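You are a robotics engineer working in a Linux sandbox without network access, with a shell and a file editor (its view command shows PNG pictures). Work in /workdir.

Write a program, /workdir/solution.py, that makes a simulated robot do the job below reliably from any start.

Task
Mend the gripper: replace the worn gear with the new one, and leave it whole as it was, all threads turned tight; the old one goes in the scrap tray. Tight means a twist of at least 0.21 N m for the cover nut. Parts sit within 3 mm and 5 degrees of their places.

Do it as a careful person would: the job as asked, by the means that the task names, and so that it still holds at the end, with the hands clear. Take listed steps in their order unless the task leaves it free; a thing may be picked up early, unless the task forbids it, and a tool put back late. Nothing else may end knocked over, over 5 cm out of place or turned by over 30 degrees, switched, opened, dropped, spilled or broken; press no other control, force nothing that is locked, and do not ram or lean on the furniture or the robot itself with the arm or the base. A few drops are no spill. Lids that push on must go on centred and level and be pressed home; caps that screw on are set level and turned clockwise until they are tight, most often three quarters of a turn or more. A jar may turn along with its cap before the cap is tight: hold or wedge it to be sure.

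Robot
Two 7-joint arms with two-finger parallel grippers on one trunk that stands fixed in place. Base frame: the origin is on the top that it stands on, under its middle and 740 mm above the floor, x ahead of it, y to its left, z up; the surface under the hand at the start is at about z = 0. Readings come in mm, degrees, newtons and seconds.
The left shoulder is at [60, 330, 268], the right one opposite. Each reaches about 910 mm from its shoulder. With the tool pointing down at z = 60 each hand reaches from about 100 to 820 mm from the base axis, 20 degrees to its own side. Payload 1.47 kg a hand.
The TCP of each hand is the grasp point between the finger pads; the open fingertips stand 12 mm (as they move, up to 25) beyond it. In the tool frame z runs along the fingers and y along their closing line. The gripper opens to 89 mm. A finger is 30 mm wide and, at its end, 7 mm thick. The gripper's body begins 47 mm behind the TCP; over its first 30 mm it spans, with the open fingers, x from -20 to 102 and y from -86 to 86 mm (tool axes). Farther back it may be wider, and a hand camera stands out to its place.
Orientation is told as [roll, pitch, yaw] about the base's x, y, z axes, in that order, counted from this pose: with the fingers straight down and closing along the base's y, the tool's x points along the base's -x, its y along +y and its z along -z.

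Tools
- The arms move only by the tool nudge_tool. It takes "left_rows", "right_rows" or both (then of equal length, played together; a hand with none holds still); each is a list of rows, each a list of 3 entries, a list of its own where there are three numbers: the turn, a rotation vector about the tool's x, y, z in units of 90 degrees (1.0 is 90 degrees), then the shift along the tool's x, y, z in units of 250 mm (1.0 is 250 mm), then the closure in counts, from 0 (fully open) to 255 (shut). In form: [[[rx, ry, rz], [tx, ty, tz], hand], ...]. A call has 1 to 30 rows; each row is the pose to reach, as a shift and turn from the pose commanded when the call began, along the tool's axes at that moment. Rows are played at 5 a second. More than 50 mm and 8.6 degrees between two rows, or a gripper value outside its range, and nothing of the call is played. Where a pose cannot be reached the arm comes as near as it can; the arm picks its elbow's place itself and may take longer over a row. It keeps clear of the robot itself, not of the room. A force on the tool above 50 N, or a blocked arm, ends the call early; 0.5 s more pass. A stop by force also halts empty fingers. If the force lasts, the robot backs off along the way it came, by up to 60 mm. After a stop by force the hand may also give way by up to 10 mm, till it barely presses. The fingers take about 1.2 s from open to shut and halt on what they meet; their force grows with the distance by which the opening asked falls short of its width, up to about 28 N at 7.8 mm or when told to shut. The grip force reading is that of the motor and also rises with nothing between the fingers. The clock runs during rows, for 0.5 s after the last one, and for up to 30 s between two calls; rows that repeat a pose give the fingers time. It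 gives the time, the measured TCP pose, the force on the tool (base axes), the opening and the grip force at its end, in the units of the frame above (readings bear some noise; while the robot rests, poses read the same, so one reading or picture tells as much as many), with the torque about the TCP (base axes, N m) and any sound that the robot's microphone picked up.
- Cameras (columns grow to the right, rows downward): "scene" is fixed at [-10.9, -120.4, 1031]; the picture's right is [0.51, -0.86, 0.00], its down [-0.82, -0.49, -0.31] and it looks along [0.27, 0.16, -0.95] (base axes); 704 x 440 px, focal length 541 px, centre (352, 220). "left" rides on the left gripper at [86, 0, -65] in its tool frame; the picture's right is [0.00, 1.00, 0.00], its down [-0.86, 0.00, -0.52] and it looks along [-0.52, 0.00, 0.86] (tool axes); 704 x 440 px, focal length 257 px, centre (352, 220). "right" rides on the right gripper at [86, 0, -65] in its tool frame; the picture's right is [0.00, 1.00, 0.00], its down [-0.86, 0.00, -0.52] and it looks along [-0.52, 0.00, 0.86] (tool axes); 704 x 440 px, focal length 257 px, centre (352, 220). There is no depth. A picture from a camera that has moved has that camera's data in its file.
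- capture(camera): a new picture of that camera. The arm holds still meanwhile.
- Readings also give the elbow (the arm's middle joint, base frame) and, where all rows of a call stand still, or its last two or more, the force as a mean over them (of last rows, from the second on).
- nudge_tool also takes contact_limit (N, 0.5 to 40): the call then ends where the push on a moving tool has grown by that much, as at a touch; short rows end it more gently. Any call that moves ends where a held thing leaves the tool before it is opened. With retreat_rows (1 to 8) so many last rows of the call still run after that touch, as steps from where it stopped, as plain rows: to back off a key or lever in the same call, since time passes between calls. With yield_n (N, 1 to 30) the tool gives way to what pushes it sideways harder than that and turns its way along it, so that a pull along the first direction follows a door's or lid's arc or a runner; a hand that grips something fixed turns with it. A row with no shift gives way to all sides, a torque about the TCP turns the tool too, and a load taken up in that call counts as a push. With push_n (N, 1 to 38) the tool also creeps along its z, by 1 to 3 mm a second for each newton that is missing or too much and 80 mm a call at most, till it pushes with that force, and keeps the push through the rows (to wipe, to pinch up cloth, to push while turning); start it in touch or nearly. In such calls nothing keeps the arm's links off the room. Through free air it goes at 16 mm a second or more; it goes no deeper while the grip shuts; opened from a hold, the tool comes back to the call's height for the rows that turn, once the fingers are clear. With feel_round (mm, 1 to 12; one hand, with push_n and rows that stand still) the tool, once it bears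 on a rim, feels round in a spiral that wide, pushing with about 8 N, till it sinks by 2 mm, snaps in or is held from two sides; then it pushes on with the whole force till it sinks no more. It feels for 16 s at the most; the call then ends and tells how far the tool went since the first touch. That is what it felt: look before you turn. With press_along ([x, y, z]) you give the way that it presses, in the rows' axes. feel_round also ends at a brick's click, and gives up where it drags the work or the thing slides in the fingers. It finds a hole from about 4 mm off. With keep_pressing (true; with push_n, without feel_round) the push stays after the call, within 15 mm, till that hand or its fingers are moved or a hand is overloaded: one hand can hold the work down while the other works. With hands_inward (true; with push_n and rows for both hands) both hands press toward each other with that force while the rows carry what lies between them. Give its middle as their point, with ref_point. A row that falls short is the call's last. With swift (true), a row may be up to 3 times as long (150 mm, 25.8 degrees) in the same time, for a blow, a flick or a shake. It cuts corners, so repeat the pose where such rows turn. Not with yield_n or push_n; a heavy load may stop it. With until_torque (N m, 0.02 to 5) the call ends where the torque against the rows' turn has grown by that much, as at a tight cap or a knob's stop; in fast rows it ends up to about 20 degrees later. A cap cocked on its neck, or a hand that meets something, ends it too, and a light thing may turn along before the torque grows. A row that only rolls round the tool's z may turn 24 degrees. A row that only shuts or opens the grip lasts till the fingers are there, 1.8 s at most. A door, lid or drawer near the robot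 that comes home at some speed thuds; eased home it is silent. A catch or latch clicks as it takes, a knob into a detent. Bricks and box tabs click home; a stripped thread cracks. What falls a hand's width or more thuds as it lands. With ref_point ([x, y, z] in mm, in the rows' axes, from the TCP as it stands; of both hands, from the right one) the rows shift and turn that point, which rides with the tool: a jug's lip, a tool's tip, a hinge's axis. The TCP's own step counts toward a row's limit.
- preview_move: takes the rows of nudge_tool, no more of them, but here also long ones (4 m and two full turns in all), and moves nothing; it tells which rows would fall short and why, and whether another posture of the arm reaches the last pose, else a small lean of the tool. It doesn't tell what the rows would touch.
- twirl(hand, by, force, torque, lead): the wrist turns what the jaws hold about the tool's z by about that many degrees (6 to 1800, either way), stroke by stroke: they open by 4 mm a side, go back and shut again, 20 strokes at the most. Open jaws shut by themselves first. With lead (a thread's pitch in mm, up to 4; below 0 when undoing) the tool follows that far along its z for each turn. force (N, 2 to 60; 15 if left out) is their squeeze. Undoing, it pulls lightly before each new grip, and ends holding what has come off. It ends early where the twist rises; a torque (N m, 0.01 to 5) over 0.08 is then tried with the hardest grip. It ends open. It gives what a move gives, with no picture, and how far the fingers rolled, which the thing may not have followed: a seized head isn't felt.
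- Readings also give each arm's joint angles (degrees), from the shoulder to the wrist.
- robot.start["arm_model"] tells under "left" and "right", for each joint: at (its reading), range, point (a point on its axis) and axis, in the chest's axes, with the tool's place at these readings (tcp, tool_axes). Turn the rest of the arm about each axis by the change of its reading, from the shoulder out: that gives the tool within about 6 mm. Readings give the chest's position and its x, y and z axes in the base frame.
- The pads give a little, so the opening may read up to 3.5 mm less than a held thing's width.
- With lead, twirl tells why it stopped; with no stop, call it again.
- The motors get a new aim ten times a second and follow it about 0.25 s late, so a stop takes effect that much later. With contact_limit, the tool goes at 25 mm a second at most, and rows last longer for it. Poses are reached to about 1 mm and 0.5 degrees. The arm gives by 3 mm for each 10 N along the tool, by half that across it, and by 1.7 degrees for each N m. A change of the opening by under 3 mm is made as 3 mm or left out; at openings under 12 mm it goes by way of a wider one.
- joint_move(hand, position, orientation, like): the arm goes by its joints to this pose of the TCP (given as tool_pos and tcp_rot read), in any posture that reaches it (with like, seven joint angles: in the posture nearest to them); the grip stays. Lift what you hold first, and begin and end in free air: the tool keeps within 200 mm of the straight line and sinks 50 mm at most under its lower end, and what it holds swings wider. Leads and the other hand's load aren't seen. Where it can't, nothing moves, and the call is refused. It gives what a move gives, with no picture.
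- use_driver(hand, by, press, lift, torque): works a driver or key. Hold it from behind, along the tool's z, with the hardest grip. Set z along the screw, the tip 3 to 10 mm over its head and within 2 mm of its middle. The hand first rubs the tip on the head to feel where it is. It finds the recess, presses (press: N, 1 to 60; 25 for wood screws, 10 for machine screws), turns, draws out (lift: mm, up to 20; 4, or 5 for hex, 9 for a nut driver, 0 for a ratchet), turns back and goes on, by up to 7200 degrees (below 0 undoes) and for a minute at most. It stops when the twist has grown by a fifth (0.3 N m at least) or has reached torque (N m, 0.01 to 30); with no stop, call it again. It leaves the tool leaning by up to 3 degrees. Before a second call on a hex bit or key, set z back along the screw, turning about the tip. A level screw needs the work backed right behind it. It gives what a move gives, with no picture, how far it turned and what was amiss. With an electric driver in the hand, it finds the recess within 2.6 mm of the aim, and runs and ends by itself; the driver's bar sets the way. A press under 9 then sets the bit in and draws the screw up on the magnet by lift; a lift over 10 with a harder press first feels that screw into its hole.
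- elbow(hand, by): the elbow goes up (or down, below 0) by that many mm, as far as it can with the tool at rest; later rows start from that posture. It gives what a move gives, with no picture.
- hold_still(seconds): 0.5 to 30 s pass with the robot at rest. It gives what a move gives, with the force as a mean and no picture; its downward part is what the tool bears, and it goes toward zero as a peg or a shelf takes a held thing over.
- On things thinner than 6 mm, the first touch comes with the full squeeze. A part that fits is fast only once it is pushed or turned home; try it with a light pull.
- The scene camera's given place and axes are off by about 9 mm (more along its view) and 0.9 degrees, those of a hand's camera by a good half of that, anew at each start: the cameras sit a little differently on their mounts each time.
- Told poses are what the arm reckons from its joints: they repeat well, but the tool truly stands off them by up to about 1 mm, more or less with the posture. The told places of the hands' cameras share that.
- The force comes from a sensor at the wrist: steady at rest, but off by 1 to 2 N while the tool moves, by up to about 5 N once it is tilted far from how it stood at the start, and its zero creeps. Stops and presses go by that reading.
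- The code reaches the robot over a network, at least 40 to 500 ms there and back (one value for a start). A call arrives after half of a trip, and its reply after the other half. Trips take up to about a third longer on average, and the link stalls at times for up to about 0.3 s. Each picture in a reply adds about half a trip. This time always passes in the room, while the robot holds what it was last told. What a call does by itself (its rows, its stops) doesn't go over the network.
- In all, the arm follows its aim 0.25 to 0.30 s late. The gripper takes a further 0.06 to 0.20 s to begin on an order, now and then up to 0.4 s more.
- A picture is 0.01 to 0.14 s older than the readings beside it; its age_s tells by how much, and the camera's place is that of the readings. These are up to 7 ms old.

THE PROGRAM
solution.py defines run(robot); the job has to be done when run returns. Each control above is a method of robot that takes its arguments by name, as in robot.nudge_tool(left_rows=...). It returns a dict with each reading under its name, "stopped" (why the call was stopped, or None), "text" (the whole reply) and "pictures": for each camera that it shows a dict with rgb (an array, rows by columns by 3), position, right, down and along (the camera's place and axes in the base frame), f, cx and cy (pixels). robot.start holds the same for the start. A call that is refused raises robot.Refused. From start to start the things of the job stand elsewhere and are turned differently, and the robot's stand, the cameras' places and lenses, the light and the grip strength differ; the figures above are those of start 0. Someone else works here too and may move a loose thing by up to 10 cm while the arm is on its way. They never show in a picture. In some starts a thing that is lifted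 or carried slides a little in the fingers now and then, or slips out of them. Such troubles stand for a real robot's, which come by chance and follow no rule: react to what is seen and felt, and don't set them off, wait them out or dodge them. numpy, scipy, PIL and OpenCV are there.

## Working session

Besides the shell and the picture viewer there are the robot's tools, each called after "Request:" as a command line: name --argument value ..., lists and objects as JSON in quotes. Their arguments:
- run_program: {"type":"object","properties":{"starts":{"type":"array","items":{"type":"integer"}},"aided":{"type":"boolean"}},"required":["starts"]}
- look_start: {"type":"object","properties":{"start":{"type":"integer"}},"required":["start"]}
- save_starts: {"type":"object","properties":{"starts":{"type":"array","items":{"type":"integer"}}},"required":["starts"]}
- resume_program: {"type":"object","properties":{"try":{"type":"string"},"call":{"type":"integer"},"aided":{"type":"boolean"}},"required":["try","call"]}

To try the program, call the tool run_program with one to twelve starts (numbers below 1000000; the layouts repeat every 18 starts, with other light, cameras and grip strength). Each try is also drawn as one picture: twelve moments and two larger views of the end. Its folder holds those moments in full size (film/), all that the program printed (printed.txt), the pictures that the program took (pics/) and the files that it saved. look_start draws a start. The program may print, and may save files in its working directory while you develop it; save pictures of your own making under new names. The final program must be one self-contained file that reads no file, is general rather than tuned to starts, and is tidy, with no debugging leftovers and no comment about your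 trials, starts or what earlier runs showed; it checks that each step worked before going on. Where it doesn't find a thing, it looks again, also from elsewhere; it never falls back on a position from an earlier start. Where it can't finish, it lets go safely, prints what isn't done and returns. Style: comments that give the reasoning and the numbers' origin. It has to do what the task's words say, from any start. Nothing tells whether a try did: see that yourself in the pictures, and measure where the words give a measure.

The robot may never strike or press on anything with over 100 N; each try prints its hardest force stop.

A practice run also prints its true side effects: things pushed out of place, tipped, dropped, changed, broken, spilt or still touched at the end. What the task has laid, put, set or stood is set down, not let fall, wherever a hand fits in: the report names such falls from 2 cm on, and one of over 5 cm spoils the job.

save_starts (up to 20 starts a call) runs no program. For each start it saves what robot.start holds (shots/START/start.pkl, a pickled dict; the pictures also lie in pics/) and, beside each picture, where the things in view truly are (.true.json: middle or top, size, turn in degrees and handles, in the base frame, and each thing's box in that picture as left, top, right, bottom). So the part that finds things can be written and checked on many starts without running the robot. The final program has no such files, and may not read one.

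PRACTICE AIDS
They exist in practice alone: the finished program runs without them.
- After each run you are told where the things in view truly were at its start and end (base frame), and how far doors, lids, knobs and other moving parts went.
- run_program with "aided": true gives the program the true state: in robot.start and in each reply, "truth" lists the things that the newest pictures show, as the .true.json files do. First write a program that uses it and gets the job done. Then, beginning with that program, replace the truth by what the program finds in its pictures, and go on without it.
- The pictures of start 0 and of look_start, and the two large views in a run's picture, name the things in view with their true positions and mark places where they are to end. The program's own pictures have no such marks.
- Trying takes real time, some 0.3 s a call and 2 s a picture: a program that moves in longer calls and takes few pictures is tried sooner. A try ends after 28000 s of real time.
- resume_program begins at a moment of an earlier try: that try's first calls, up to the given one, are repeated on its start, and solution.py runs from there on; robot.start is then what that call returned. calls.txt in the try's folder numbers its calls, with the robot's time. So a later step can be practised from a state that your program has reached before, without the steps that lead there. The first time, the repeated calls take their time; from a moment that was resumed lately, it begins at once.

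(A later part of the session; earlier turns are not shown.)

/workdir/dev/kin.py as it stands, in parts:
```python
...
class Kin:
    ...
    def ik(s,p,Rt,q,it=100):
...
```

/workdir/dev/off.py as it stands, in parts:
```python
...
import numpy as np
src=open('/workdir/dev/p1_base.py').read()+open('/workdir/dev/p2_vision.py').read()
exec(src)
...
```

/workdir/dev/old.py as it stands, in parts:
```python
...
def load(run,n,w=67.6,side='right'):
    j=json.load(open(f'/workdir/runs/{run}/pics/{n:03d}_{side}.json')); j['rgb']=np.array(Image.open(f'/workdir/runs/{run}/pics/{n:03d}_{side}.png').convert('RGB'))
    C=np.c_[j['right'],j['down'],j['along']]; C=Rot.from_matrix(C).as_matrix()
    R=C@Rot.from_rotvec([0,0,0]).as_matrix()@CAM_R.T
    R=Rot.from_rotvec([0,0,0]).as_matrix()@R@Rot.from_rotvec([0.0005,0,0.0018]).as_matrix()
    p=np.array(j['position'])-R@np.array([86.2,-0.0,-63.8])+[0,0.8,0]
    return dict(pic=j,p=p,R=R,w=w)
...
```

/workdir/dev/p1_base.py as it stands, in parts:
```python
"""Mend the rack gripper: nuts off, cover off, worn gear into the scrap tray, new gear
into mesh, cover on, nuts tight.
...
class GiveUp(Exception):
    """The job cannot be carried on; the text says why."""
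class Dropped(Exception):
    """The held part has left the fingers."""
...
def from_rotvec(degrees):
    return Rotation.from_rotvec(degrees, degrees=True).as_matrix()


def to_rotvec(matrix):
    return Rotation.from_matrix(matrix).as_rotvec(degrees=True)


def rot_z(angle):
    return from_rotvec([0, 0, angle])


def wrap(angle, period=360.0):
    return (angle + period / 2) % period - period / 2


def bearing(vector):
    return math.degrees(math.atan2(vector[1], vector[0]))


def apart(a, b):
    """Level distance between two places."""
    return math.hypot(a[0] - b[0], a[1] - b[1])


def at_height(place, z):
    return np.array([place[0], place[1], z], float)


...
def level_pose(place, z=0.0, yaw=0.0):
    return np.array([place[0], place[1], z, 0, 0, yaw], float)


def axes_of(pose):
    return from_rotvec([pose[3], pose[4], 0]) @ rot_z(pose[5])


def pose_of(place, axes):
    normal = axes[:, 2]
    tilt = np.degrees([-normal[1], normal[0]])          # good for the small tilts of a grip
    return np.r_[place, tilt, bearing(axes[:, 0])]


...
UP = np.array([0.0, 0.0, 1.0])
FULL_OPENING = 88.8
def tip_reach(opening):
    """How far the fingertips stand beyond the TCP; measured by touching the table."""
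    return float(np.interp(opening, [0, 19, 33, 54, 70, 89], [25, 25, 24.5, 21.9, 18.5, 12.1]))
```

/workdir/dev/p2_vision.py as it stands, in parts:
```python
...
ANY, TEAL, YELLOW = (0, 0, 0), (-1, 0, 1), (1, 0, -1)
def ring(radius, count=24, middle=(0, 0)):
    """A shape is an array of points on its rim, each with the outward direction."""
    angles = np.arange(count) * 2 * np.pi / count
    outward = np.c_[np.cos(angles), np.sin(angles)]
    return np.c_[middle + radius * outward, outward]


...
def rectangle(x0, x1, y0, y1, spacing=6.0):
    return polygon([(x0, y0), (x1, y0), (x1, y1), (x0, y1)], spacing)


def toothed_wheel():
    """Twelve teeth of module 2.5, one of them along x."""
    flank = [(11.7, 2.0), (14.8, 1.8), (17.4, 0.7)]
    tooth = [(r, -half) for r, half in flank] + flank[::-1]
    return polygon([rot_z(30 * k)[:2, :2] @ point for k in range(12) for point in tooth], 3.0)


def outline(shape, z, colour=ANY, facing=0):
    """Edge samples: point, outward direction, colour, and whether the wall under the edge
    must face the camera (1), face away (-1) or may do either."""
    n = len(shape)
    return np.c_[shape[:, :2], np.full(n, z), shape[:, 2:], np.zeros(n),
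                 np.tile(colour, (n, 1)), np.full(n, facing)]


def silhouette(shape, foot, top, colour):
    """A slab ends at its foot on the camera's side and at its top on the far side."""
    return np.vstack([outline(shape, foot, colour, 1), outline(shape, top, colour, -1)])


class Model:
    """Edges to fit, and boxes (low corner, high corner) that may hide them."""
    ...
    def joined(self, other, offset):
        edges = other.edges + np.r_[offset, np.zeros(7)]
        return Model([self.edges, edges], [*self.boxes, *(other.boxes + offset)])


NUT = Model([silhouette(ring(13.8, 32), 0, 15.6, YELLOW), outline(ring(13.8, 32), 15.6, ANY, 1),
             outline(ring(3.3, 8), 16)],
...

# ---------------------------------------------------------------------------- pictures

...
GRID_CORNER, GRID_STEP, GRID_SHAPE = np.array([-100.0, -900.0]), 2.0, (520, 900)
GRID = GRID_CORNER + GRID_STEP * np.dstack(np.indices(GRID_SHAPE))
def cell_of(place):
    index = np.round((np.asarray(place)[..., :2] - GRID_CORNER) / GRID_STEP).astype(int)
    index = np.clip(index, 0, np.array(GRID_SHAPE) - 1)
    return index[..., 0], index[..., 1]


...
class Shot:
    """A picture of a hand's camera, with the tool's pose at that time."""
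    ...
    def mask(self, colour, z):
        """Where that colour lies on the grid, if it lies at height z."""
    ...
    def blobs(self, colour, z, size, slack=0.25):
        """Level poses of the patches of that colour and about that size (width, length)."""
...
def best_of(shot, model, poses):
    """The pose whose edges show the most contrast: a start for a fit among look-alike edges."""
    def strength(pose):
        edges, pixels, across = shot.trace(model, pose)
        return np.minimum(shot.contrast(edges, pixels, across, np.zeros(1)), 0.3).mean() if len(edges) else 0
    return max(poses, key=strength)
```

```bash
cd /workdir && cat > /tmp/k.py <<'E'
import sys; sys.path.insert(0,'/workdir/dev')
from kin import *
np.set_printoptions(precision=1,suppress=True)
d=pickle.load(open('/workdir/shots/0/start.pkl','rb'))
K=Kin(d['arm_model']['left']); print(K.rng.T)
DOWN=np.diag([-1,1,-1.])
# in-plane solutions: camera on the far side
for z in (35,80,135,220,380):
  out=[]
  for r,lean in ((230,0),(215,0),(200,6),(180,11),(160,16),(140,21),(110,27),(90,32),(600,0),(680,0)):
    R=Rot.from_euler('z',180,degrees=True).as_matrix()@DOWN@Rot.from_euler('y',-lean,degrees=True).as_matrix()
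    q=K.ik(np.array([60+r,330,z]),R,[0,-20,0,120,0,90,0],300)
    out.append((r,None if q is None else [int(q[i]) for i in (1,3,5)]))
  print(z,out)
E
python3 /tmp/k.py
```

```text
[[-175. -116. -175.   -3. -175.  -95. -175.]
 [ 175.  118.  175.  181.  175.  178.  175.]]
35 [(230, [-22, 176, 25]), (215, [-26, 179, 26]), (200, [-25, 177, 33]), (180, [-25, 177, 39]), (160, [-25, 176, 45]), (140, [-24, 176, 49]), (110, [-24, 176, 54]), (90, [-22, 176, 57]), (600, [38, 95, 45]), (680, [55, 65, 58])]
80 [(230, [-35, 175, 40]), (215, [-40, 177, 43]), (200, [-38, 175, 49]), (180, [-38, 174, 54]), (160, [-37, 173, 59]), (140, [-36, 173, 64]), (110, [-37, 174, 69]), (90, [-35, 174, 72]), (600, [34, 94, 51]), (680, [51, 64, 63])]
135 [(230, [-45, 169, 55]), (215, [-50, 172, 58]), (200, [-47, 169, 64]), (180, [-47, 168, 69]), (160, [-46, 168, 74]), (140, [-45, 168, 78]), (110, [-46, 168, 84]), (90, [-45, 169, 88]), (600, [29, 91, 58]), (680, [48, 60, 70])]
220 [(230, [-51, 158, 73]), (215, [-55, 159, 75]), (200, [-52, 157, 80]), (180, [-51, 156, 86]), (160, [-51, 156, 90]), (140, [-50, 156, 95]), (110, [-51, 157, 101]), (90, [-50, 157, 105]), (600, [25, 83, 70]), (680, [49, 46, 84])]
380 [(230, [-46, 129, 97]), (215, [-49, 130, 98]), (200, [-46, 128, 104]), (180, [-46, 127, 109]), (160, [-45, 127, 114]), (140, [-45, 126, 119]), (110, [-45, 127, 125]), (90, [-45, 128, 129]), (600, [32, 46, 100]), (680, None)]
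```

```bash
cd /workdir && python3 - <<'E'
import re
s=open('dev/p2_vision.py').read()
a=s.index('NUT = Model('); b=s.index('# ---------------------------------------------------------------------------- pictures')
s=s[:a]+'''# The parts' walls mirror what is near them, so only the edges of their top faces are used.
NUT = Model([outline(ring(13.8, 32), 15.8, YELLOW), outline(ring(3.6, 8), 16)])
COVER = Model([outline(rectangle(-38, 38, -73, 73), 5, TEAL), outline(ring(18), 21)],
              [[(-17, -17, 5), (17, 17, 20)]])
GEAR = Model([outline(toothed_wheel(), 10), outline(ring(9), 22), outline(ring(4.5, 12), 22)],
             [[(-8.5, -8.5, 10), (8.5, 8.5, 21)]])

# The fixture's frame has its origin on the table under the gear's pin, x towards the motor
# and y along the two studs.
GEAR_SEAT, PIN_TOP = 39.0, 59.0
COVER_SEAT, NUT_SEAT, THREAD_START, STUD_TOP = 50.0, 55.0, 61.0, 71.0
STUDS = (-62.0, 62.0)
FIXTURE_EXTENT = np.array([(-106, -90), (100, 90)])
FIXTURE_TOP = 76.0
PLATE = Model([silhouette(rectangle(-95, 100, -90, 90), 0, 8, YELLOW)],
              [[(-39, -74, 8), (39, 74, 54)],           # housing
               [(38, -36, 8), (78, 36, 74)],            # motor
               [(76, -42, 8), (90, 42, 78)],            # its bracket
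               [(-106, -56, 8), (-38, 56, 55)]])        # jaws and their rail
# The jaws stand here when a gear with a tooth along x meshes with both racks.
JAWS = (-44.0, 44.0)
JAW = Model([outline(rectangle(-104, -56, -5.8, 5.8, 3.0), 56.2)])
PITCH_RADIUS = 15.0
WHOLE = PLATE.joined(COVER, (0, 0, COVER_SEAT))
for stud, jaw in zip(STUDS, JAWS):
    WHOLE = WHOLE.joined(NUT, (0, stud, NUT_SEAT)).joined(JAW, (0, jaw, 0))


'''+s[b:]
open('dev/p2_vision.py','w').write(s)
E
cat > dev/p3_hand.py <<'E'

# ---------------------------------------------------------------------------- the arms

# Level reach from the shoulder with the tool upright, from the arm's model with a margin.
# Nearer than that the elbow is folded; each degree of lean then gains 4.3 mm.
NEAR, FAR, GAIN_BY_LEAN, MOST_LEAN = 235.0, 670.0, 4.3, 32.0
ROLL_RANGE = 140.0                      # of the last joint's 175; the elbow's drift takes the rest
SHUT = 255


class Hand:
    """One arm, moved in base coordinates."""

    def __init__(self, robot, side):
        self.robot, self.side = robot, side
        self.sign = 1 if side == "left" else -1
        start = robot.start
        self.shoulder = (np.array(start["chest position"]) + np.array(start["chest axes"]).T
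                         @ start["arm_model"][side]["point"][0])
        self.closure, self.held = 0, None
        self.read(start)
        picture = start["pictures"][side]
        self.camera_place = self.R.T @ (picture["position"] - self.p)
        told_axes = np.c_[picture["right"], picture["down"], picture["along"]]
        self.camera_axes = Rotation.from_matrix(self.R.T @ told_axes).as_matrix()
        self.mount = np.zeros(6)        # the camera's true shift and turn from that told place
        self.table_tint = None

    def read(self, reply):
        """Takes a reply's readings. Gives why its call stopped, or None."""
        self.p = np.array(reply[self.side + "_tool_pos"], float)
        angles = reply[self.side + "_tcp_rot"]
        self.R = Rotation.from_euler("xyz", angles, degrees=True).as_matrix() @ DOWN
        self.yaw = float(angles[2])
        self.torque = np.array(reply[self.side + "_wrist_torque"], float)
        self.opening = float(reply[self.side + "_gripper_width"])
        self.roll = float(reply[self.side + "_joint angles"][6])
        return reply.get("stopped")

    def reaches(self, place, lean=0.0):
        return NEAR - GAIN_BY_LEAN * lean <= apart(place, self.shoulder) <= FAR

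    def lean_for(self, place):
        return float(np.clip((NEAR - apart(place, self.shoulder)) / GAIN_BY_LEAN, 0, MOST_LEAN))

    def facing(self, place):
        """The yaw with the camera beyond the place: the last joint is then in mid range,
        and a lean takes the wrist straight away from the shoulder."""
        return bearing(place[:2] - self.shoulder[:2]) + 180

    def turn_to(self, place, yaw):
        """The turn to that yaw which suits the last joint, and that joint's angle after it."""
        swing = wrap(self.facing(place) - self.facing(self.p))
        roll = wrap(self.roll + self.sign * (yaw - self.yaw - swing))
        return self.sign * (roll - self.roll) + swing, roll

    def play(self, poses, **options):
        """One call through these poses. Rows count from the commanded pose, which is never
        told; counting them from the measured one also makes up for the last move's error."""
        rows = [[(to_rotvec(self.R.T @ R) / 90).tolist(), (self.R.T @ (p - self.p) / 250).tolist(),
                 self.closure] for p, R in poses]
        stopped = self.read(self.robot.nudge_tool(**{self.side + "_rows": rows}, **options))
        if self.held and self.opening < self.held.width / 3:
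            raise Dropped()
        return stopped

    def follow(self, places, yaw=None, lean=None, step=35.0, **options):
        """Along straight lines through the places, by step a row, taking up the yaw and the
        lean (about the fingers' closing line) on the way. Gives why it stopped, or None."""
        turn = 0.0 if yaw is None else self.turn_to(places[-1], yaw)[0]
        tilt = to_rotvec((rot_z(self.yaw) @ DOWN).T @ self.R)
        change = np.zeros(3) if lean is None else (0, -lean, 0) - tilt
        corners = np.array([self.p, *places], float)
        lengths = np.r_[0, np.cumsum(np.linalg.norm(np.diff(corners, axis=0), axis=1) + 1e-6)]
        # A row may turn by 8.6 degrees at the most.
        count = math.ceil(max(lengths[-1] / step, (abs(turn) + np.linalg.norm(change)) / 7.5))
        poses = [(np.array([np.interp(share * lengths[-1], lengths, axis) for axis in corners.T]),
                  rot_z(self.yaw + share * turn) @ DOWN @ from_rotvec(tilt + share * change))
                 for share in np.arange(1, count + 1) / count]
        for first in range(0, count, 22):               # 22 rows stay under half a turn
            chunk = poses[first:first + 22]
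            stopped = self.play(chunk + chunk[-1:], **options)      # the arm lags by over a row
            if stopped:
                return stopped
            place, axes = chunk[-1]
            if np.linalg.norm(place - self.p) > 10 or np.linalg.norm(to_rotvec(axes.T @ self.R)) > 3:
                return "the arm fell short"
        return None

    def go(self, places, yaw=None, lean=None, step=35.0):
        """A move through free air; if it is stopped, one more try at a creeping pace."""
        if self.follow(places, yaw, lean, step):
            rest = [at_height(self.p, max(self.p[2], *(p[2] for p in places))), *places[-2:]]
            stopped = self.follow(rest, yaw, lean, 5.0, contact_limit=15)
            if stopped:
                raise GiveUp(f"the {self.side} arm's way is not free ({stopped})")

    def travel(self, place, yaw=None, lean=0.0):
        """Up, across and down, so that the hand crosses at the greater of the two heights."""
        top = max(self.p[2], place[2])
        if top > self.p[2] + 3:
            self.go([at_height(self.p, top)])
        self.go([at_height(place, top), place], yaw, lean)

    def stay(self, **options):
        return self.play([(self.p, self.R)] * 2, **options)

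    def open(self, opening):
        self.held, self.closure = None, round(SHUT * (1 - opening / FULL_OPENING))
        self.stay()

    def shut(self):
        self.closure = SHUT
        self.stay()

    def twirl(self, **arguments):
        """Gives why it stopped (an empty text for no stop) and how far the fingers rolled."""
        self.held = None
        reply = self.robot.twirl(hand=self.side, **arguments)
        stopped = self.read(reply) or ""
        self.closure = SHUT if "still held" in stopped else round(SHUT * (1 - self.opening / FULL_OPENING))
        return stopped, abs(float(reply["fingers rolled"]))

E
cat > dev/p4_job.py <<'E'

# ---------------------------------------------------------------------------- the job

HIGH = 380.0                    # TCP height well above the leaflet, the tallest thing (265)
LOOK_UP = 115.0                 # TCP above a part's foot for a close look; clears the fixture too
CARRY_LOW = 38.0                # a carried part's foot clears the tray's rim (30) ...
CARRY_HIGH = FIXTURE_TOP + 8    # ... and the fixture only where it has to
TRAY_FLOOR = 4.0
TIGHT = 0.24                    # N m: the 0.21 asked for, and the wrist sensor's error
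THREAD_PITCH = 1.0
ATTEMPTS = 5


class Thing:
    """Something loose, with the pose where it was last seen or put."""

    def __init__(self, name, colour, size, height):
        self.name, self.colour, self.size, self.height = name, colour, size, height
        self.radius = math.hypot(*size) / 2 if size[0] != size[1] else size[0] / 2
        self.pose = None


class Part(Thing):
    """Gripped by something round, `width` across, with the fingertips `tip` above its foot.
    It looks the same after a turn by `period`."""

    def __init__(self, name, colour, size, height, model, width, tip, period):
        super().__init__(name, colour, size, height)
        self.model, self.width, self.period = model, width, period
        self.grip_height = tip + tip_reach(width)
        self.in_hand = None             # its place and axes in the tool's frame


def make_gear(name, colour):
    return Part(name, colour, (35, 35), 8, GEAR, width=18, tip=12, period=30)


def make_nut(name):
    return Part(name, "brass", (28, 28), 12, NUT, width=27.5, tip=3.5, period=None)


class Job:
    def __init__(self, robot):
        self.hands = [Hand(robot, "left"), Hand(robot, "right")]
        self.main = self.helper = self.fixture = None
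        self.table = np.zeros(GRID_SHAPE, np.uint8)     # where bare table has been seen
        self.tray = Thing("scrap tray", "red", (100, 130), 22)
        self.cover = Part("cover", "teal", (76, 146), 5, COVER, width=36, tip=7.5, period=180)
        self.worn, self.new = make_gear("worn gear", "brass"), make_gear("new gear", "grey")
        self.nuts = [make_nut("first nut"), make_nut("second nut")]
        self.things = [self.tray, self.cover, self.worn, self.new, *self.nuts]

    # ------------------------------------------------------------------------ places

    def on_fixture(self, y, z, turn=0.0):
        return level_pose(self.fixture[:3] + rot_z(self.fixture[5]) @ (0, y, 0), self.fixture[2] + z,
                          self.fixture[5] + turn)

    def from_fixture(self, places):
        """Level distance from the fixture's outline; 0 within it."""
        local = (np.asarray(places)[..., :2] - self.fixture[:2]) @ rot_z(self.fixture[5])[:2, :2]
        return np.linalg.norm(local - np.clip(local, *FIXTURE_EXTENT), axis=-1)

    def room(self, but):
        """For each grid cell, the distance to anything but bare table and that one thing."""
        free = cv2.morphologyEx(self.table, cv2.MORPH_CLOSE, np.ones((5, 5), np.uint8))
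        room = np.minimum(cv2.distanceTransform(free, cv2.DIST_L2, 5) * GRID_STEP, self.from_fixture(GRID))
        for thing in self.things:
            if thing is not but and thing.pose is not None:
                room = np.minimum(room, np.linalg.norm(GRID - thing.pose[:2], axis=2) - thing.radius)
        return room

    def free_spot(self, part, hand, lean=0.0):
        """Bare table for the part and the open fingers, near to it and to the fixture."""
        def distance(place):
            return np.linalg.norm(GRID - place[:2], axis=2)
        good = self.room(part) > max(part.radius + 15, 48)
        good &= (distance(self.main.shoulder) > NEAR + 15) & (distance(self.main.shoulder) < FAR - 50)
        good &= (distance(hand.shoulder) > NEAR - GAIN_BY_LEAN * lean) & (distance(hand.shoulder) < FAR)
        good &= distance(self.rest_spot(self.helper)) > 260     # two hands' widths
        good &= GRID[..., 0] > 180                              # the forearm clears the trunk's post
        # The camera stands out by 115 mm, and the leaflet is right behind the fixture.
        good &= (GRID - self.fixture[:2]) @ rot_z(self.fixture[5])[:2, 0] < 20
        if not good.any():
            raise GiveUp(f"there is no room to lay down the {part.name}")
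        cost = np.where(good, distance(hand.p) + distance(self.fixture), np.inf)
        return GRID.reshape(-1, 2)[cost.argmin()]

    def rest_spot(self, hand):
        """High up and far from the fixture, but well within the table: walls stand at its edges."""
        contours = cv2.findContours(self.table, cv2.RETR_EXTERNAL, cv2.CHAIN_APPROX_SIMPLE)[0]
        edge = np.float32(GRID_CORNER + GRID_STEP * cv2.convexHull(max(contours, key=cv2.contourArea))[..., ::-1])

        def merit(spot):
            inside = cv2.pointPolygonTest(edge, (spot[0], spot[1]), True)
            return apart(spot, self.fixture) - 5 * max(0, 150 - inside)
        return max((at_height(hand.shoulder + rot_z(angle) @ (290, 0, 0), HIGH) for angle in range(-40, 41, 5)),
                   key=merit)

    def rest(self, hand):
        spot = self.rest_spot(hand)
        hand.travel(spot, hand.facing(spot) - hand.sign * 130)      # the camera on the robot's side

    def stance(self, hand, thing):
        """Yaw and lean for gripping a thing where it lies."""
        place, lean = thing.pose[:3], hand.lean_for(thing.pose)
        if lean > 0 or thing is self.tray or self.from_fixture(place) == 0:
            return hand.facing(place), lean
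        room = self.room(thing)

        def merit(turn):
            axes = rot_z(hand.facing(place) + turn) @ DOWN
            camera, *fingers = room[cell_of(place + np.array([(100, 0, 0), (0, 30, 0), (0, -30, 0)]) @ axes.T)]
            return min(camera, 20) + 4 * min(*fingers, 15) - abs(turn) / 10
        return hand.facing(place) + max(range(-120, 121, 15), key=merit), 0.0

    # ------------------------------------------------------------------------ looking

    def survey(self):
        """Finds the fixture, the tray and the new gear from high up, and shares out the work."""
        # Both hands start near these spots, from which they see the table's whole width.
        for x, y, turn in ((260, 190, 135), (260, 190, 45), (300, 260, -45)):
            for hand in self.hands:
                spot = np.array([x, hand.sign * y, HIGH])
                hand.travel(spot, hand.facing(spot) - hand.sign * turn)
            shots = [Shot(hand) for hand in self.hands]
            for shot in shots:
                self.table |= shot.mask("table", 0)
            if self.fixture is None:
                self.fixture = self.spot_fixture(shots)
            for thing in (self.tray, self.new):
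                for shot in shots:
                    if thing.pose is None:
                        thing.pose = self.spot(shot, thing)
            if all(pose is not None for pose in (self.fixture, self.tray.pose, self.new.pose)):
                break
        else:
            raise GiveUp("the gripper, the tray or the new gear is not to be seen")

        def margin(hand):
            distances = [apart(self.on_fixture(stud, 0), hand.shoulder) for stud in STUDS]
            return min(min(distances) - NEAR, FAR - max(distances), FAR - apart(self.tray.pose, hand.shoulder))
        self.helper, self.main = sorted(self.hands, key=margin)
        if margin(self.main) < 0:
            raise GiveUp("neither arm reaches both the gripper and the tray")

    def spot_fixture(self, shots):
        """The leaflet shows it too, but only the real one fits the model at its true size."""
        fits = [fit([shot], WHOLE, pose + (0, 0, 0, 0, 0, turn), (15, 15, 10, 2, 2, 6), (14, 8, 4, 2, 1.5))
                for shot in shots for pose in shot.blobs("teal", COVER_SEAT + 5, self.cover.size)
                for turn in (0, 180)]
        pose, _, support = max(fits, key=lambda result: result[2], default=(None, None, 0))
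        return level_pose(pose, 0, pose[5]) if support > 0.6 else None

    def calibrate(self, hand, model, views):
        """Turning the hand over the fixture moves the camera's error round, but not the
        fixture: so one fit to all the views gives both. Gives the fixture's pose."""
        shots = []
        for z, turn in views:
            hand.travel(at_height(self.fixture, z), hand.facing(self.fixture) + hand.sign * turn)
            shots.append(Shot(hand))
            self.table |= shots[-1].mask("table", 0)
        # The told camera places are off by about 5 mm and half a degree.
        pose, hand.mount, support = fit(shots, model, self.fixture, (10, 10, 0.5, 0, 0, 3),
                                        (24, 16, 8, 4, 2, 1.5, 1.5), (6, 6, 6, 1, 1, 1))
        if support < 0.5:
            raise GiveUp(f"the {hand.side} camera's pictures do not fit the gripper")
        return pose

    def measure(self, shot, part, pose, slack=0.0):
        """The pose of a part that stands level within slack of that pose, and the fit's support."""
        if part.period == 30:           # one tooth looks like the next: try all phases first
            shifts = np.arange(-slack, slack + 1, 1.5)
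            pose = best_of(shot, part.model, [pose + (x, y, 0, 0, 0, turn) for x, y, turn
                                              in itertools.product(shifts, shifts, range(-15, 15, 5))])
        reaches = (2, 1.5, 1.5) if part.period == 30 else (3 + 2 * slack, 4, 2, 1.5)
        pose, _, support = fit([shot], part.model, pose, (5, 5, 0, 0, 0, 8 if part.period else 0), reaches)
        return pose, support

    def spot(self, shot, thing):
        """The thing's pose on the table, from that picture; None if it is not there."""
        others = [other for other in self.things if other is not thing and other.pose is not None]
        poses = [pose for pose in shot.blobs(thing.colour, thing.height, thing.size)
                 if all(apart(pose, other.pose) > 15 for other in others)
                 and min(apart(pose, hand.shoulder) for hand in self.hands) < FAR]
        if thing.pose is not None:
            poses.sort(key=lambda pose: apart(pose, thing.pose))
        for pose in poses:
            if thing is self.tray:
                return pose
            pose, support = self.measure(shot, thing, pose, 3.0)
            if support > 0.55:
                return pose
        return None

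    def find(self, hand, thing):
        """Looks at a thing from close by till it is where the hand expects it, since others
        move things. Gives False if it has got out of this hand's reach."""
        misses = 0
        for _ in range(8):
            if not hand.reaches(thing.pose, MOST_LEAN):
                return False
            yaw, lean = self.stance(hand, thing)
            rise, turn = ((0, 0), (120, 0), (120, 100), (220, -100))[misses]
            hand.travel(at_height(thing.pose, LOOK_UP + rise), yaw + turn, 0.0 if turn else lean)
            pose = self.spot(Shot(hand), thing)
            if pose is None:
                misses += 1
                if misses == 4:
                    break
                continue
            settled = misses == 0 and apart(pose, thing.pose) < 15
            thing.pose, misses = pose, 0
            if settled:
                return True
        raise GiveUp(f"the {thing.name} is not to be found")

    def held_pose(self, hand):
        place, axes = hand.held.in_hand
        return pose_of(hand.p + hand.R @ place, hand.R @ axes)

    def note_grip(self, hand, part, pose):
        hand.held, part.pose = part, None
        part.in_hand = hand.R.T @ (pose[:3] - hand.p), hand.R.T @ axes_of(pose)

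    # ------------------------------------------------------------------------ handling

    def reach_for(self, hand, part, yaw, lean=0.0):
        """Brings the open fingers round the part. Gives False if they meet something."""
        # Leaning, a finger's lower corner drops by half its width times the sine.
        tip = part.grip_height - tip_reach(part.width) + 13 * math.sin(math.radians(lean))
        along = rot_z(yaw) @ DOWN @ from_rotvec([0, -lean, 0])[:, 2]
        place = part.pose[:3] + tip * UP - tip_reach(part.width) * along
        hand.open(part.width + 20)
        hand.go([place + 30 * UP], yaw, lean, step=20)
        return not hand.follow([place], yaw, lean, step=5, contact_limit=8)

    def grip(self, hand, part, yaw, lean=0.0):
        """Gives whether the fingers hold the part."""
        if self.reach_for(hand, part, yaw, lean):
            hand.shut()
            if -4 < hand.opening - part.width < 2:      # the pads give by up to 3.5 mm
                centred = part.pose[:3] - hand.R[:, 1] * ((part.pose[:3] - hand.p) @ hand.R[:, 1])
                self.note_grip(hand, part, np.r_[centred, part.pose[3:]])
                self.check_grip(hand)
                return True
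        self.let_go(hand, part)
        return False

    def check_grip(self, hand):
        shot = Shot(hand)
        return shot

    def let_go(self, hand, part):
        hand.open(part.width + 20)
        hand.go([at_height(hand.p, max(LOOK_UP, hand.p[2] + 45))], step=20)

    def pick(self, part):
        """The main hand takes a part from the table, upright. What it cannot reach so is
        first laid within its reach."""
        for _ in range(ATTEMPTS):
            if not (self.main.reaches(part.pose) and self.find(self.main, part) and self.main.reaches(part.pose)):
                self.bring_near(part)
            elif self.grip(self.main, part, self.main.yaw):
                return
        raise GiveUp(f"the {part.name} cannot be gripped")

    def bring_near(self, part):
        hand = self.main if apart(part.pose, self.main.shoulder) < NEAR else self.helper
        if hand is self.helper:
            self.rest(self.main)
            if not hand.mount.any():
                self.calibrate(hand, PLATE, ((200, -90), (140, 0), (140, 90)))
        if not self.find(hand, part):
            raise GiveUp(f"the {part.name} is out of reach")
        yaw, lean = self.stance(hand, part)
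        if self.grip(hand, part, yaw, lean):
            self.lay_down(hand, lean)
        if hand is self.helper:
            self.rest(hand)

    def lift_out(self, hand, foot):
        """Straight up, and gently: the part may bind on its pin or studs."""
        rise = self.fixture[2] + foot - self.held_pose(hand)[2]
        if hand.follow([hand.p + rise * UP], step=3, contact_limit=15):
            raise GiveUp(f"the {hand.held.name} is stuck")

    def carry(self, hand, spot, yaw, lean=0.0):
        """Takes the held part over that spot, no higher than it must be, lest it fall far."""
        offset = hand.p[2] - self.held_pose(hand)[2]
        line = np.linspace(hand.p[:2], spot[:2], 41)
        over = np.flatnonzero(self.from_fixture(line) < max(hand.held.radius, 30) + 8)
        way = [(line[0], CARRY_LOW), (line[-1], CARRY_LOW)]
        if len(over):
            first, last = over[0], over[-1]
            way = [(line[first], CARRY_HIGH), (line[last], CARRY_HIGH)]
            if first > 0:
                way = [(line[0], CARRY_LOW), (line[first], CARRY_LOW)] + way
            if last < len(line) - 1:
                way += [(line[-1], CARRY_HIGH if apart(line[last], spot) < 40 else CARRY_LOW)]
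        way = [at_height(place, foot + offset) for place, foot in way]
        hand.go(way[:1], step=15)
        hand.go(way[1:], yaw, lean, step=20)

    def lower(self, hand, foot):
        """Down till the held part touches. Gives how far above that height its foot is then."""
        gap = self.held_pose(hand)[2] - foot
        line = hand.p.copy()
        if gap < 14 or not hand.follow([line - (gap - 10) * UP], step=5, contact_limit=5):
            hand.follow([line - (gap + 5) * UP], step=2, contact_limit=3.5)
        return self.held_pose(hand)[2] - foot

    def lay_down(self, hand, lean=0.0):
        """Sets the held part on bare table."""
        part = hand.held
        for _ in range(ATTEMPTS):
            spot = self.free_spot(part, hand, lean)
            keep_yaw = lean == 0 and abs(hand.turn_to(spot, hand.yaw)[1]) < 100
            self.carry(hand, spot, hand.yaw if keep_yaw else hand.facing(spot), lean)
            if self.lower(hand, 0) < 6:
                pose = self.held_pose(hand)
                part.pose = level_pose(pose, 0, pose[5])
                self.let_go(hand, part)
                return
            self.table[np.linalg.norm(GRID - spot, axis=2) < part.radius + 20] = 0      # taken since
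        raise GiveUp(f"the {part.name} finds no bare table")

    def take_off(self, part, seat, clear):
        """Lifts the cover or the worn gear out of the gripper."""
        hand = self.main
        for _ in range(ATTEMPTS):
            part.pose = self.on_fixture(0, seat)
            hand.travel(at_height(part.pose, seat + LOOK_UP - 20), hand.facing(part.pose))
            if self.grip(hand, part, hand.facing(part.pose)):
                self.lift_out(hand, clear + 4)
                return
        raise GiveUp(f"the {part.name} cannot be gripped")

    def insert(self, y, seat, entry, turn=0.0):
        """Slides the held part over its pin or studs. Gives whether it went down to its seat."""
        hand = self.main
        part = hand.held
        target = self.on_fixture(y, seat, turn)

        def hand_yaw():
            if part.period is None:
                return hand.facing(target)
            fitting = hand.yaw + target[5] - self.held_pose(hand)[5]
            return hand.facing(target) + wrap(fitting - hand.facing(target), part.period)
        self.carry(hand, target, hand_yaw())
        shot = self.check_grip(hand)
        # The arm's own error changes with its posture, so the fixture is measured from this one.
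        shot.screens.append((self.held_pose(hand)[:3], axes_of(self.held_pose(hand)),
                             np.array([[(-part.size[0] / 2, -part.size[1] / 2, 0),
                                        (part.size[0] / 2, part.size[1] / 2, part.height)]])))
        seen, _, support = fit([shot], PLATE, self.fixture, (0.5, 0.5, 0, 0, 0, 0))
        if support > 0.6:
            target[:2] += seen[:2] - self.fixture[:2]
        yaw = hand_yaw()
        # The play is half a millimetre. The joints stick on small moves, so the last errors
        # are taken out while the hand sinks.
        for gap in (8, 5, 2.5):
            offset = rot_z(yaw) @ DOWN @ part.in_hand[0]
            hand.follow([at_height(target, target[2] - seat + entry + gap) - offset], yaw, 0.0, step=3, contact_limit=5)
        if self.lower(hand, target[2]) > 2:
            hand.stay(push_n=6, feel_round=3)
        return self.held_pose(hand)[2] - target[2] < 2

    # ------------------------------------------------------------------------ the steps

    def centre_on_nut(self, nut, stud, foot):
        hand = self.main
        place = self.on_fixture(stud, foot + nut.grip_height)[:3]
        hand.go([place], hand.facing(place), 0.0, step=3)

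    def unscrew(self, nut, stud):
        hand = self.main
        nut.pose = self.on_fixture(stud, NUT_SEAT)
        hand.travel(at_height(nut.pose, NUT_SEAT + LOOK_UP - 20), hand.facing(nut.pose))
        if not self.reach_for(hand, nut, hand.facing(nut.pose)):
            raise GiveUp(f"the fingers do not get round the {nut.name}")
        foot = NUT_SEAT
        for _ in range(6):              # a call makes over two of the thread's six turns
            stopped, rolled = hand.twirl(by=-1800, force=40, lead=-THREAD_PITCH)
            foot = min(foot + THREAD_PITCH * rolled / 360, THREAD_START)
            if "still held" in stopped:
                self.note_grip(hand, nut, level_pose(hand.p, hand.p[2] - nut.grip_height))
                self.lift_out(hand, STUD_TOP + 6)
                self.check_grip(hand)
                self.lay_down(hand)
                return
            self.centre_on_nut(nut, stud, foot)
        raise GiveUp(f"the {nut.name} does not come off")

    def scrap_worn_gear(self):
        hand = self.main
        self.take_off(self.worn, GEAR_SEAT, PIN_TOP)
        self.carry(hand, self.tray.pose, *self.stance(hand, self.tray))
        if not self.find(hand, self.tray):
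            raise GiveUp("the tray is out of reach")
        hand.go([at_height(self.tray.pose, hand.p[2])], *self.stance(hand, self.tray))
        if self.lower(hand, TRAY_FLOOR) > 12:
            raise GiveUp("the worn gear does not reach the tray's floor")
        self.worn.pose = level_pose(self.held_pose(hand), TRAY_FLOOR)
        self.let_go(hand, self.worn)

    def mesh_phase(self):
        """How far the gear must be turned to suit the racks, told by where the jaws stand."""
        hand = self.main
        hand.travel(at_height(self.fixture, 170), self.fixture[5] - hand.sign * 90)
        shot, shifts = Shot(hand), []
        for jaw in JAWS:
            start = self.on_fixture(jaw, 0)
            pose, _, support = fit([shot], JAW, start, (4, 4, 0, 0, 0, 0), (8, 4, 2, 1.5))
            shifts.append(rot_z(start[5])[:, 1] @ (pose - start)[:3] if support > 0.5 else 0.0)
        return math.degrees((shifts[1] - shifts[0]) / 2 / PITCH_RADIUS)

    def fit_part(self, part, y, seat, entry, turn=0.0):
        for _ in range(ATTEMPTS):
            self.pick(part)
            if self.insert(y, seat, entry, turn):
                part.pose = self.on_fixture(y, seat, turn)
                return
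            self.lift_out(self.main, entry + 6)
            self.lay_down(self.main)
        raise GiveUp(f"the {part.name} does not go into its place")

    def is_tight(self):
        """Tries a short turn with the hardest grip: the wrist feels what the nut withstands."""
        hand = self.main
        hand.shut()
        rest = hand.torque[2]
        hand.follow([hand.p], hand.yaw - 4)
        twist = hand.torque[2] - rest
        hand.open(42)
        return twist >= TIGHT

    def screw_on(self, nut, stud):
        hand = self.main
        self.fit_part(nut, stud, THREAD_START, STUD_TOP)
        foot = THREAD_START
        for _ in range(7):
            stopped, rolled = hand.twirl(by=1800, force=30, lead=THREAD_PITCH, torque=0.3)
            foot = NUT_SEAT if stopped else max(foot - THREAD_PITCH * rolled / 360, NUT_SEAT)
            self.centre_on_nut(nut, stud, foot)
            if stopped and self.is_tight():
                nut.pose = self.on_fixture(stud, NUT_SEAT)
                self.let_go(hand, nut)
                return
        raise GiveUp(f"the {nut.name} does not get tight")

    def mend(self):
        self.survey()
        self.rest(self.helper)
        self.fixture = self.calibrate(self.main, WHOLE, ((220, -120), (135, -120), (135, -30), (135, 60), (190, 120)))
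        for nut, stud in zip(self.nuts, STUDS):
            self.unscrew(nut, stud)
        self.take_off(self.cover, COVER_SEAT, STUD_TOP)
        self.lay_down(self.main)
        self.scrap_worn_gear()
        self.fit_part(self.new, 0, GEAR_SEAT, PIN_TOP, self.mesh_phase())
        self.let_go(self.main, self.new)
        self.fit_part(self.cover, 0, COVER_SEAT, STUD_TOP)
        self.let_go(self.main, self.cover)
        for nut, stud in zip(self.nuts, STUDS):
            self.screw_on(nut, stud)
        self.rest(self.main)


def run(robot):
    job = Job(robot)
    try:
        job.mend()
    except (GiveUp, Dropped) as reason:
        print("Not done:", repr(reason))
E
cat > dev/p9_debug.py <<'E'


# ======================= development harness (not part of the final file)
import pickle, traceback, functools, time as _time
np.set_printoptions(precision=2, suppress=True, linewidth=220)
_LOG = open("log.txt", "w"); _REC = []; _ST = {"t": 0, "depth": 0, "n": 0, "truth": None, "ctx": []}
def _log(*a):
    print(f"{_ST['n']:4d} {_ST['t']:6.1f}", "  " * _ST["depth"], *a, file=_LOG, flush=True)
def _fmt(x):
    if isinstance(x, (Hand,)): return x.side
    if isinstance(x, Thing): return x.name
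    if isinstance(x, Shot): return f"shot{getattr(x,'n','')}"
    if isinstance(x, Model): return "model"
    if isinstance(x, (float, np.floating)): return f"{x:.2f}"
    if isinstance(x, (tuple, list)): return "(" + ",".join(_fmt(i) for i in x) + ")"
    return str(x)
class _Spy:
    def __init__(s, robot): s._r = robot; s.start = robot.start; s.Refused = robot.Refused
    def __getattr__(s, name):
        f = getattr(s._r, name)
        def call(**k):
            r = f(**k); _ST["n"] += 1; _ST["t"] = r.get("t", _ST["t"])
            if name == "capture": _ST["truth"] = r.get("truth"); _ST["pic"] = r["pictures"][k["camera"]]; return r
            side = k.get("hand") or ("left" if "left_rows" in k else "right")
            extra = " | ".join(l for l in r["text"].split("\n") if not l.startswith(("left_", "right_", "chest", "t:", "right joints", "left joints", "truth")))
            opts = {a: b for a, b in k.items() if not a.endswith("_rows")}
            _log(f". {name[:5]} {side[0]} {len(k.get(side + '_rows', []))}r {opts or ''} p", r[side + "_tool_pos"], r[side + "_tcp_rot"], "w", r[side + "_gripper_width"],
                 "F", r[side + "_contact_force"], "Tz", r[side + "_wrist_torque"][2], "q", [round(q) for q in r[side + "_joint angles"]], extra[:260])
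            return r
        return call
def _trace(cls, name):
    f = getattr(cls, name)
    @functools.wraps(f)
    def g(self, *a, **k):
        _log(f"> {name}", _fmt(a), k or ""); _ST["depth"] += 1; _ST["ctx"].append(name)
        try: r = f(self, *a, **k)
        except BaseException as e:
            _ST["depth"] -= 1; _ST["ctx"].pop(); _log(f"! {name}", repr(e)); raise
        _ST["depth"] -= 1; _ST["ctx"].pop()
        if r is not None: _log(f"< {name}", _fmt(r))
        return r
    setattr(cls, name, g)
for _n, _f in list(vars(Job).items()):
    if callable(_f) and _n not in ("__init__", "on_fixture", "from_fixture", "room", "rest_spot", "held_pose", "stance"): _trace(Job, _n)
_shot_init = Shot.__init__
def _si(self, hand):
    _shot_init(self, hand); self.n = _ST["n"]
    pic = dict(_ST["pic"]); pic.pop("rgb")
    held = hand.held
    _REC.append(dict(n=self.n, side=hand.side, pic=pic, p=hand.p, R=hand.R, w=hand.opening, mount=hand.mount.copy(), tint=hand.table_tint, ctx=list(_ST["ctx"]),
                     cam=(hand.camera_place, hand.camera_axes), truth=_ST["truth"], held=held and (held.name, held.in_hand), fixture=_ST["job"].fixture,
                     poses={t.name: t.pose for t in _ST["job"].things}))
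    if _ST["truth"]:
        _log("  TRUE", "; ".join(f"{t['name']} {t['centre']} z{t['foot_top_z'][0]} y{t['yaw']} t{t['tilt']}" for t in _ST["truth"] if "centre" in t and any(k in t["name"] for k in ("gear", "cover", "tray"))).replace(".0", ""))
Shot.__init__ = _si
_job_init = Job.__init__
def _ji(self, robot): _job_init(self, robot); _ST["job"] = self
Job.__init__ = _ji
_fit = fit
def fit(shots, model, pose, spread, *a, **k):
    r = _fit(shots, model, pose, spread, *a, **k)
    _log("  fit", _fmt(shots), [n for n, m in globals().items() if m is model], r[0], "d", r[0] - pose, f"sup {r[2]:.2f}", r[1] if len(shots) > 1 else "")
    return r
_run = run
def run(robot):
    try: _run(_Spy(robot))
    except Exception:
        print(traceback.format_exc()[-900:]); _log(traceback.format_exc())
    pickle.dump(_REC, open("rec.pkl", "wb"))
    print("calls", _ST["n"], "t", _ST["t"])
E
cat > dev/build.sh <<'E'
#!/bin/bash
# build.sh [clean]
cd /workdir/dev; cat p1_base.py p2_vision.py p3_hand.py p4_job.py > ../solution.py
[ "$1" = clean ] || cat p9_debug.py >> ../solution.py
python3 -m py_compile ../solution.py && wc -l ../solution.py; rm -rf ../__pycache__
E
chmod +x dev/build.sh; dev/build.sh
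python3 - <<'E'
import pickle,numpy as np
from scipy.spatial.transform import Rotation
np.set_printoptions(precision=2,suppress=True)
for s in range(0,18,3):
    d=pickle.load(open(f'/workdir/shots/{s}/start.pkl','rb'))
    for side in ('left','right'):
        R=Rotation.from_euler("xyz",d[side+'_tcp_rot'],degrees=True).as_matrix()@np.diag([-1,1,-1.]); p=d['pictures'][side]
        print(R.T@(np.array(p['position'])-d[side+'_tool_pos']),R.T@p['along'],end='  ')
    print(list(d)[:3],'stopped' in d)
E
```

```text
1010 ../solution.py
[ 86.   -1.2 -64.9] [-0.52  0.    0.86]  [ 86.2  -0.8 -63.5] [-0.52  0.    0.86]  ['stopped', 'text', 't'] True
[ 85.6    0.35 -65.2 ] [-0.52  0.    0.86]  [ 86.    0.4 -64.2] [-0.52 -0.    0.86]  ['stopped', 'text', 't'] True
[ 85.6  -0.1 -65.1] [-0.52  0.    0.86]  [ 85.9  -0.1 -64. ] [-0.52  0.    0.86]  ['stopped', 'text', 't'] True
[ 85.81  -0.51 -64.85] [-0.52 -0.    0.86]  [ 86.1  -0.4 -64.3] [-0.52 -0.    0.86]  ['stopped', 'text', 't'] True
[ 86.37   1.16 -65.1 ] [-0.52 -0.    0.86]  [ 86.41   0.84 -63.65] [-0.52  0.    0.86]  ['stopped', 'text', 't'] True
[ 86.4    1.15 -65.2 ] [-0.52 -0.    0.86]  [ 86.3   0.5 -63.7] [-0.52 -0.    0.86]  ['stopped', 'text', 't'] True
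```

Request:
run_program --starts '[0]' --aided true

```text
start 0: the program ran to its end; ended at 965 s after 180 calls; force stops 0; side effects: none; picture: runs/014_start0/film.png
truly, at the start (base frame, mm): short jaw middle [316.0, 102.0, 46.0], turned -90.0 degrees; long jaw middle [337.0, 137.0, 46.0], turned -90.0 degrees; new gear middle [202.0, 304.0, 11.0], turned -178.0 degrees; gripper cover middle [375.0, 120.0, 60.0], turned -90.0 degrees; cover nut middle [375.0, 182.0, 63.0], turned -90.0 degrees; cover nut middle [375.0, 58.0, 63.0], turned -90.0 degrees; grip scrap top [335.0, -260.0, 4.0], turned -90.0 degrees; gripper leaflet middle [608.0, 202.0, 133.0], turned -84.0 degrees; scrap tray middle [335.0, -260.0, 15.0], turned -90.0 degrees
truly, at the end (base frame, mm): short jaw middle [316.0, 102.0, 46.0], turned -90.0 degrees; long jaw middle [337.0, 137.0, 46.0], turned -90.0 degrees; new gear middle [375.0, 119.0, 50.0], turned 121.0 degrees; gripper cover middle [375.0, 119.0, 60.0], turned -90.0 degrees; cover nut middle [259.0, 255.0, 8.0], turned 107.0 degrees; cover nut middle [375.0, 58.0, 62.0], turned -107.0 degrees; worn gear middle [332.0, -261.0, 15.0], turned -130.0 degrees; grip scrap top [335.0, -260.0, 4.0], turned -90.0 degrees; gripper leaflet middle [608.0, 202.0, 133.0], turned -84.0 degrees; scrap tray middle [335.0, -260.0, 15.0], turned -90.0 degrees
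Not done: GiveUp('the first nut does not get tight')
calls 180 t 965.3
```

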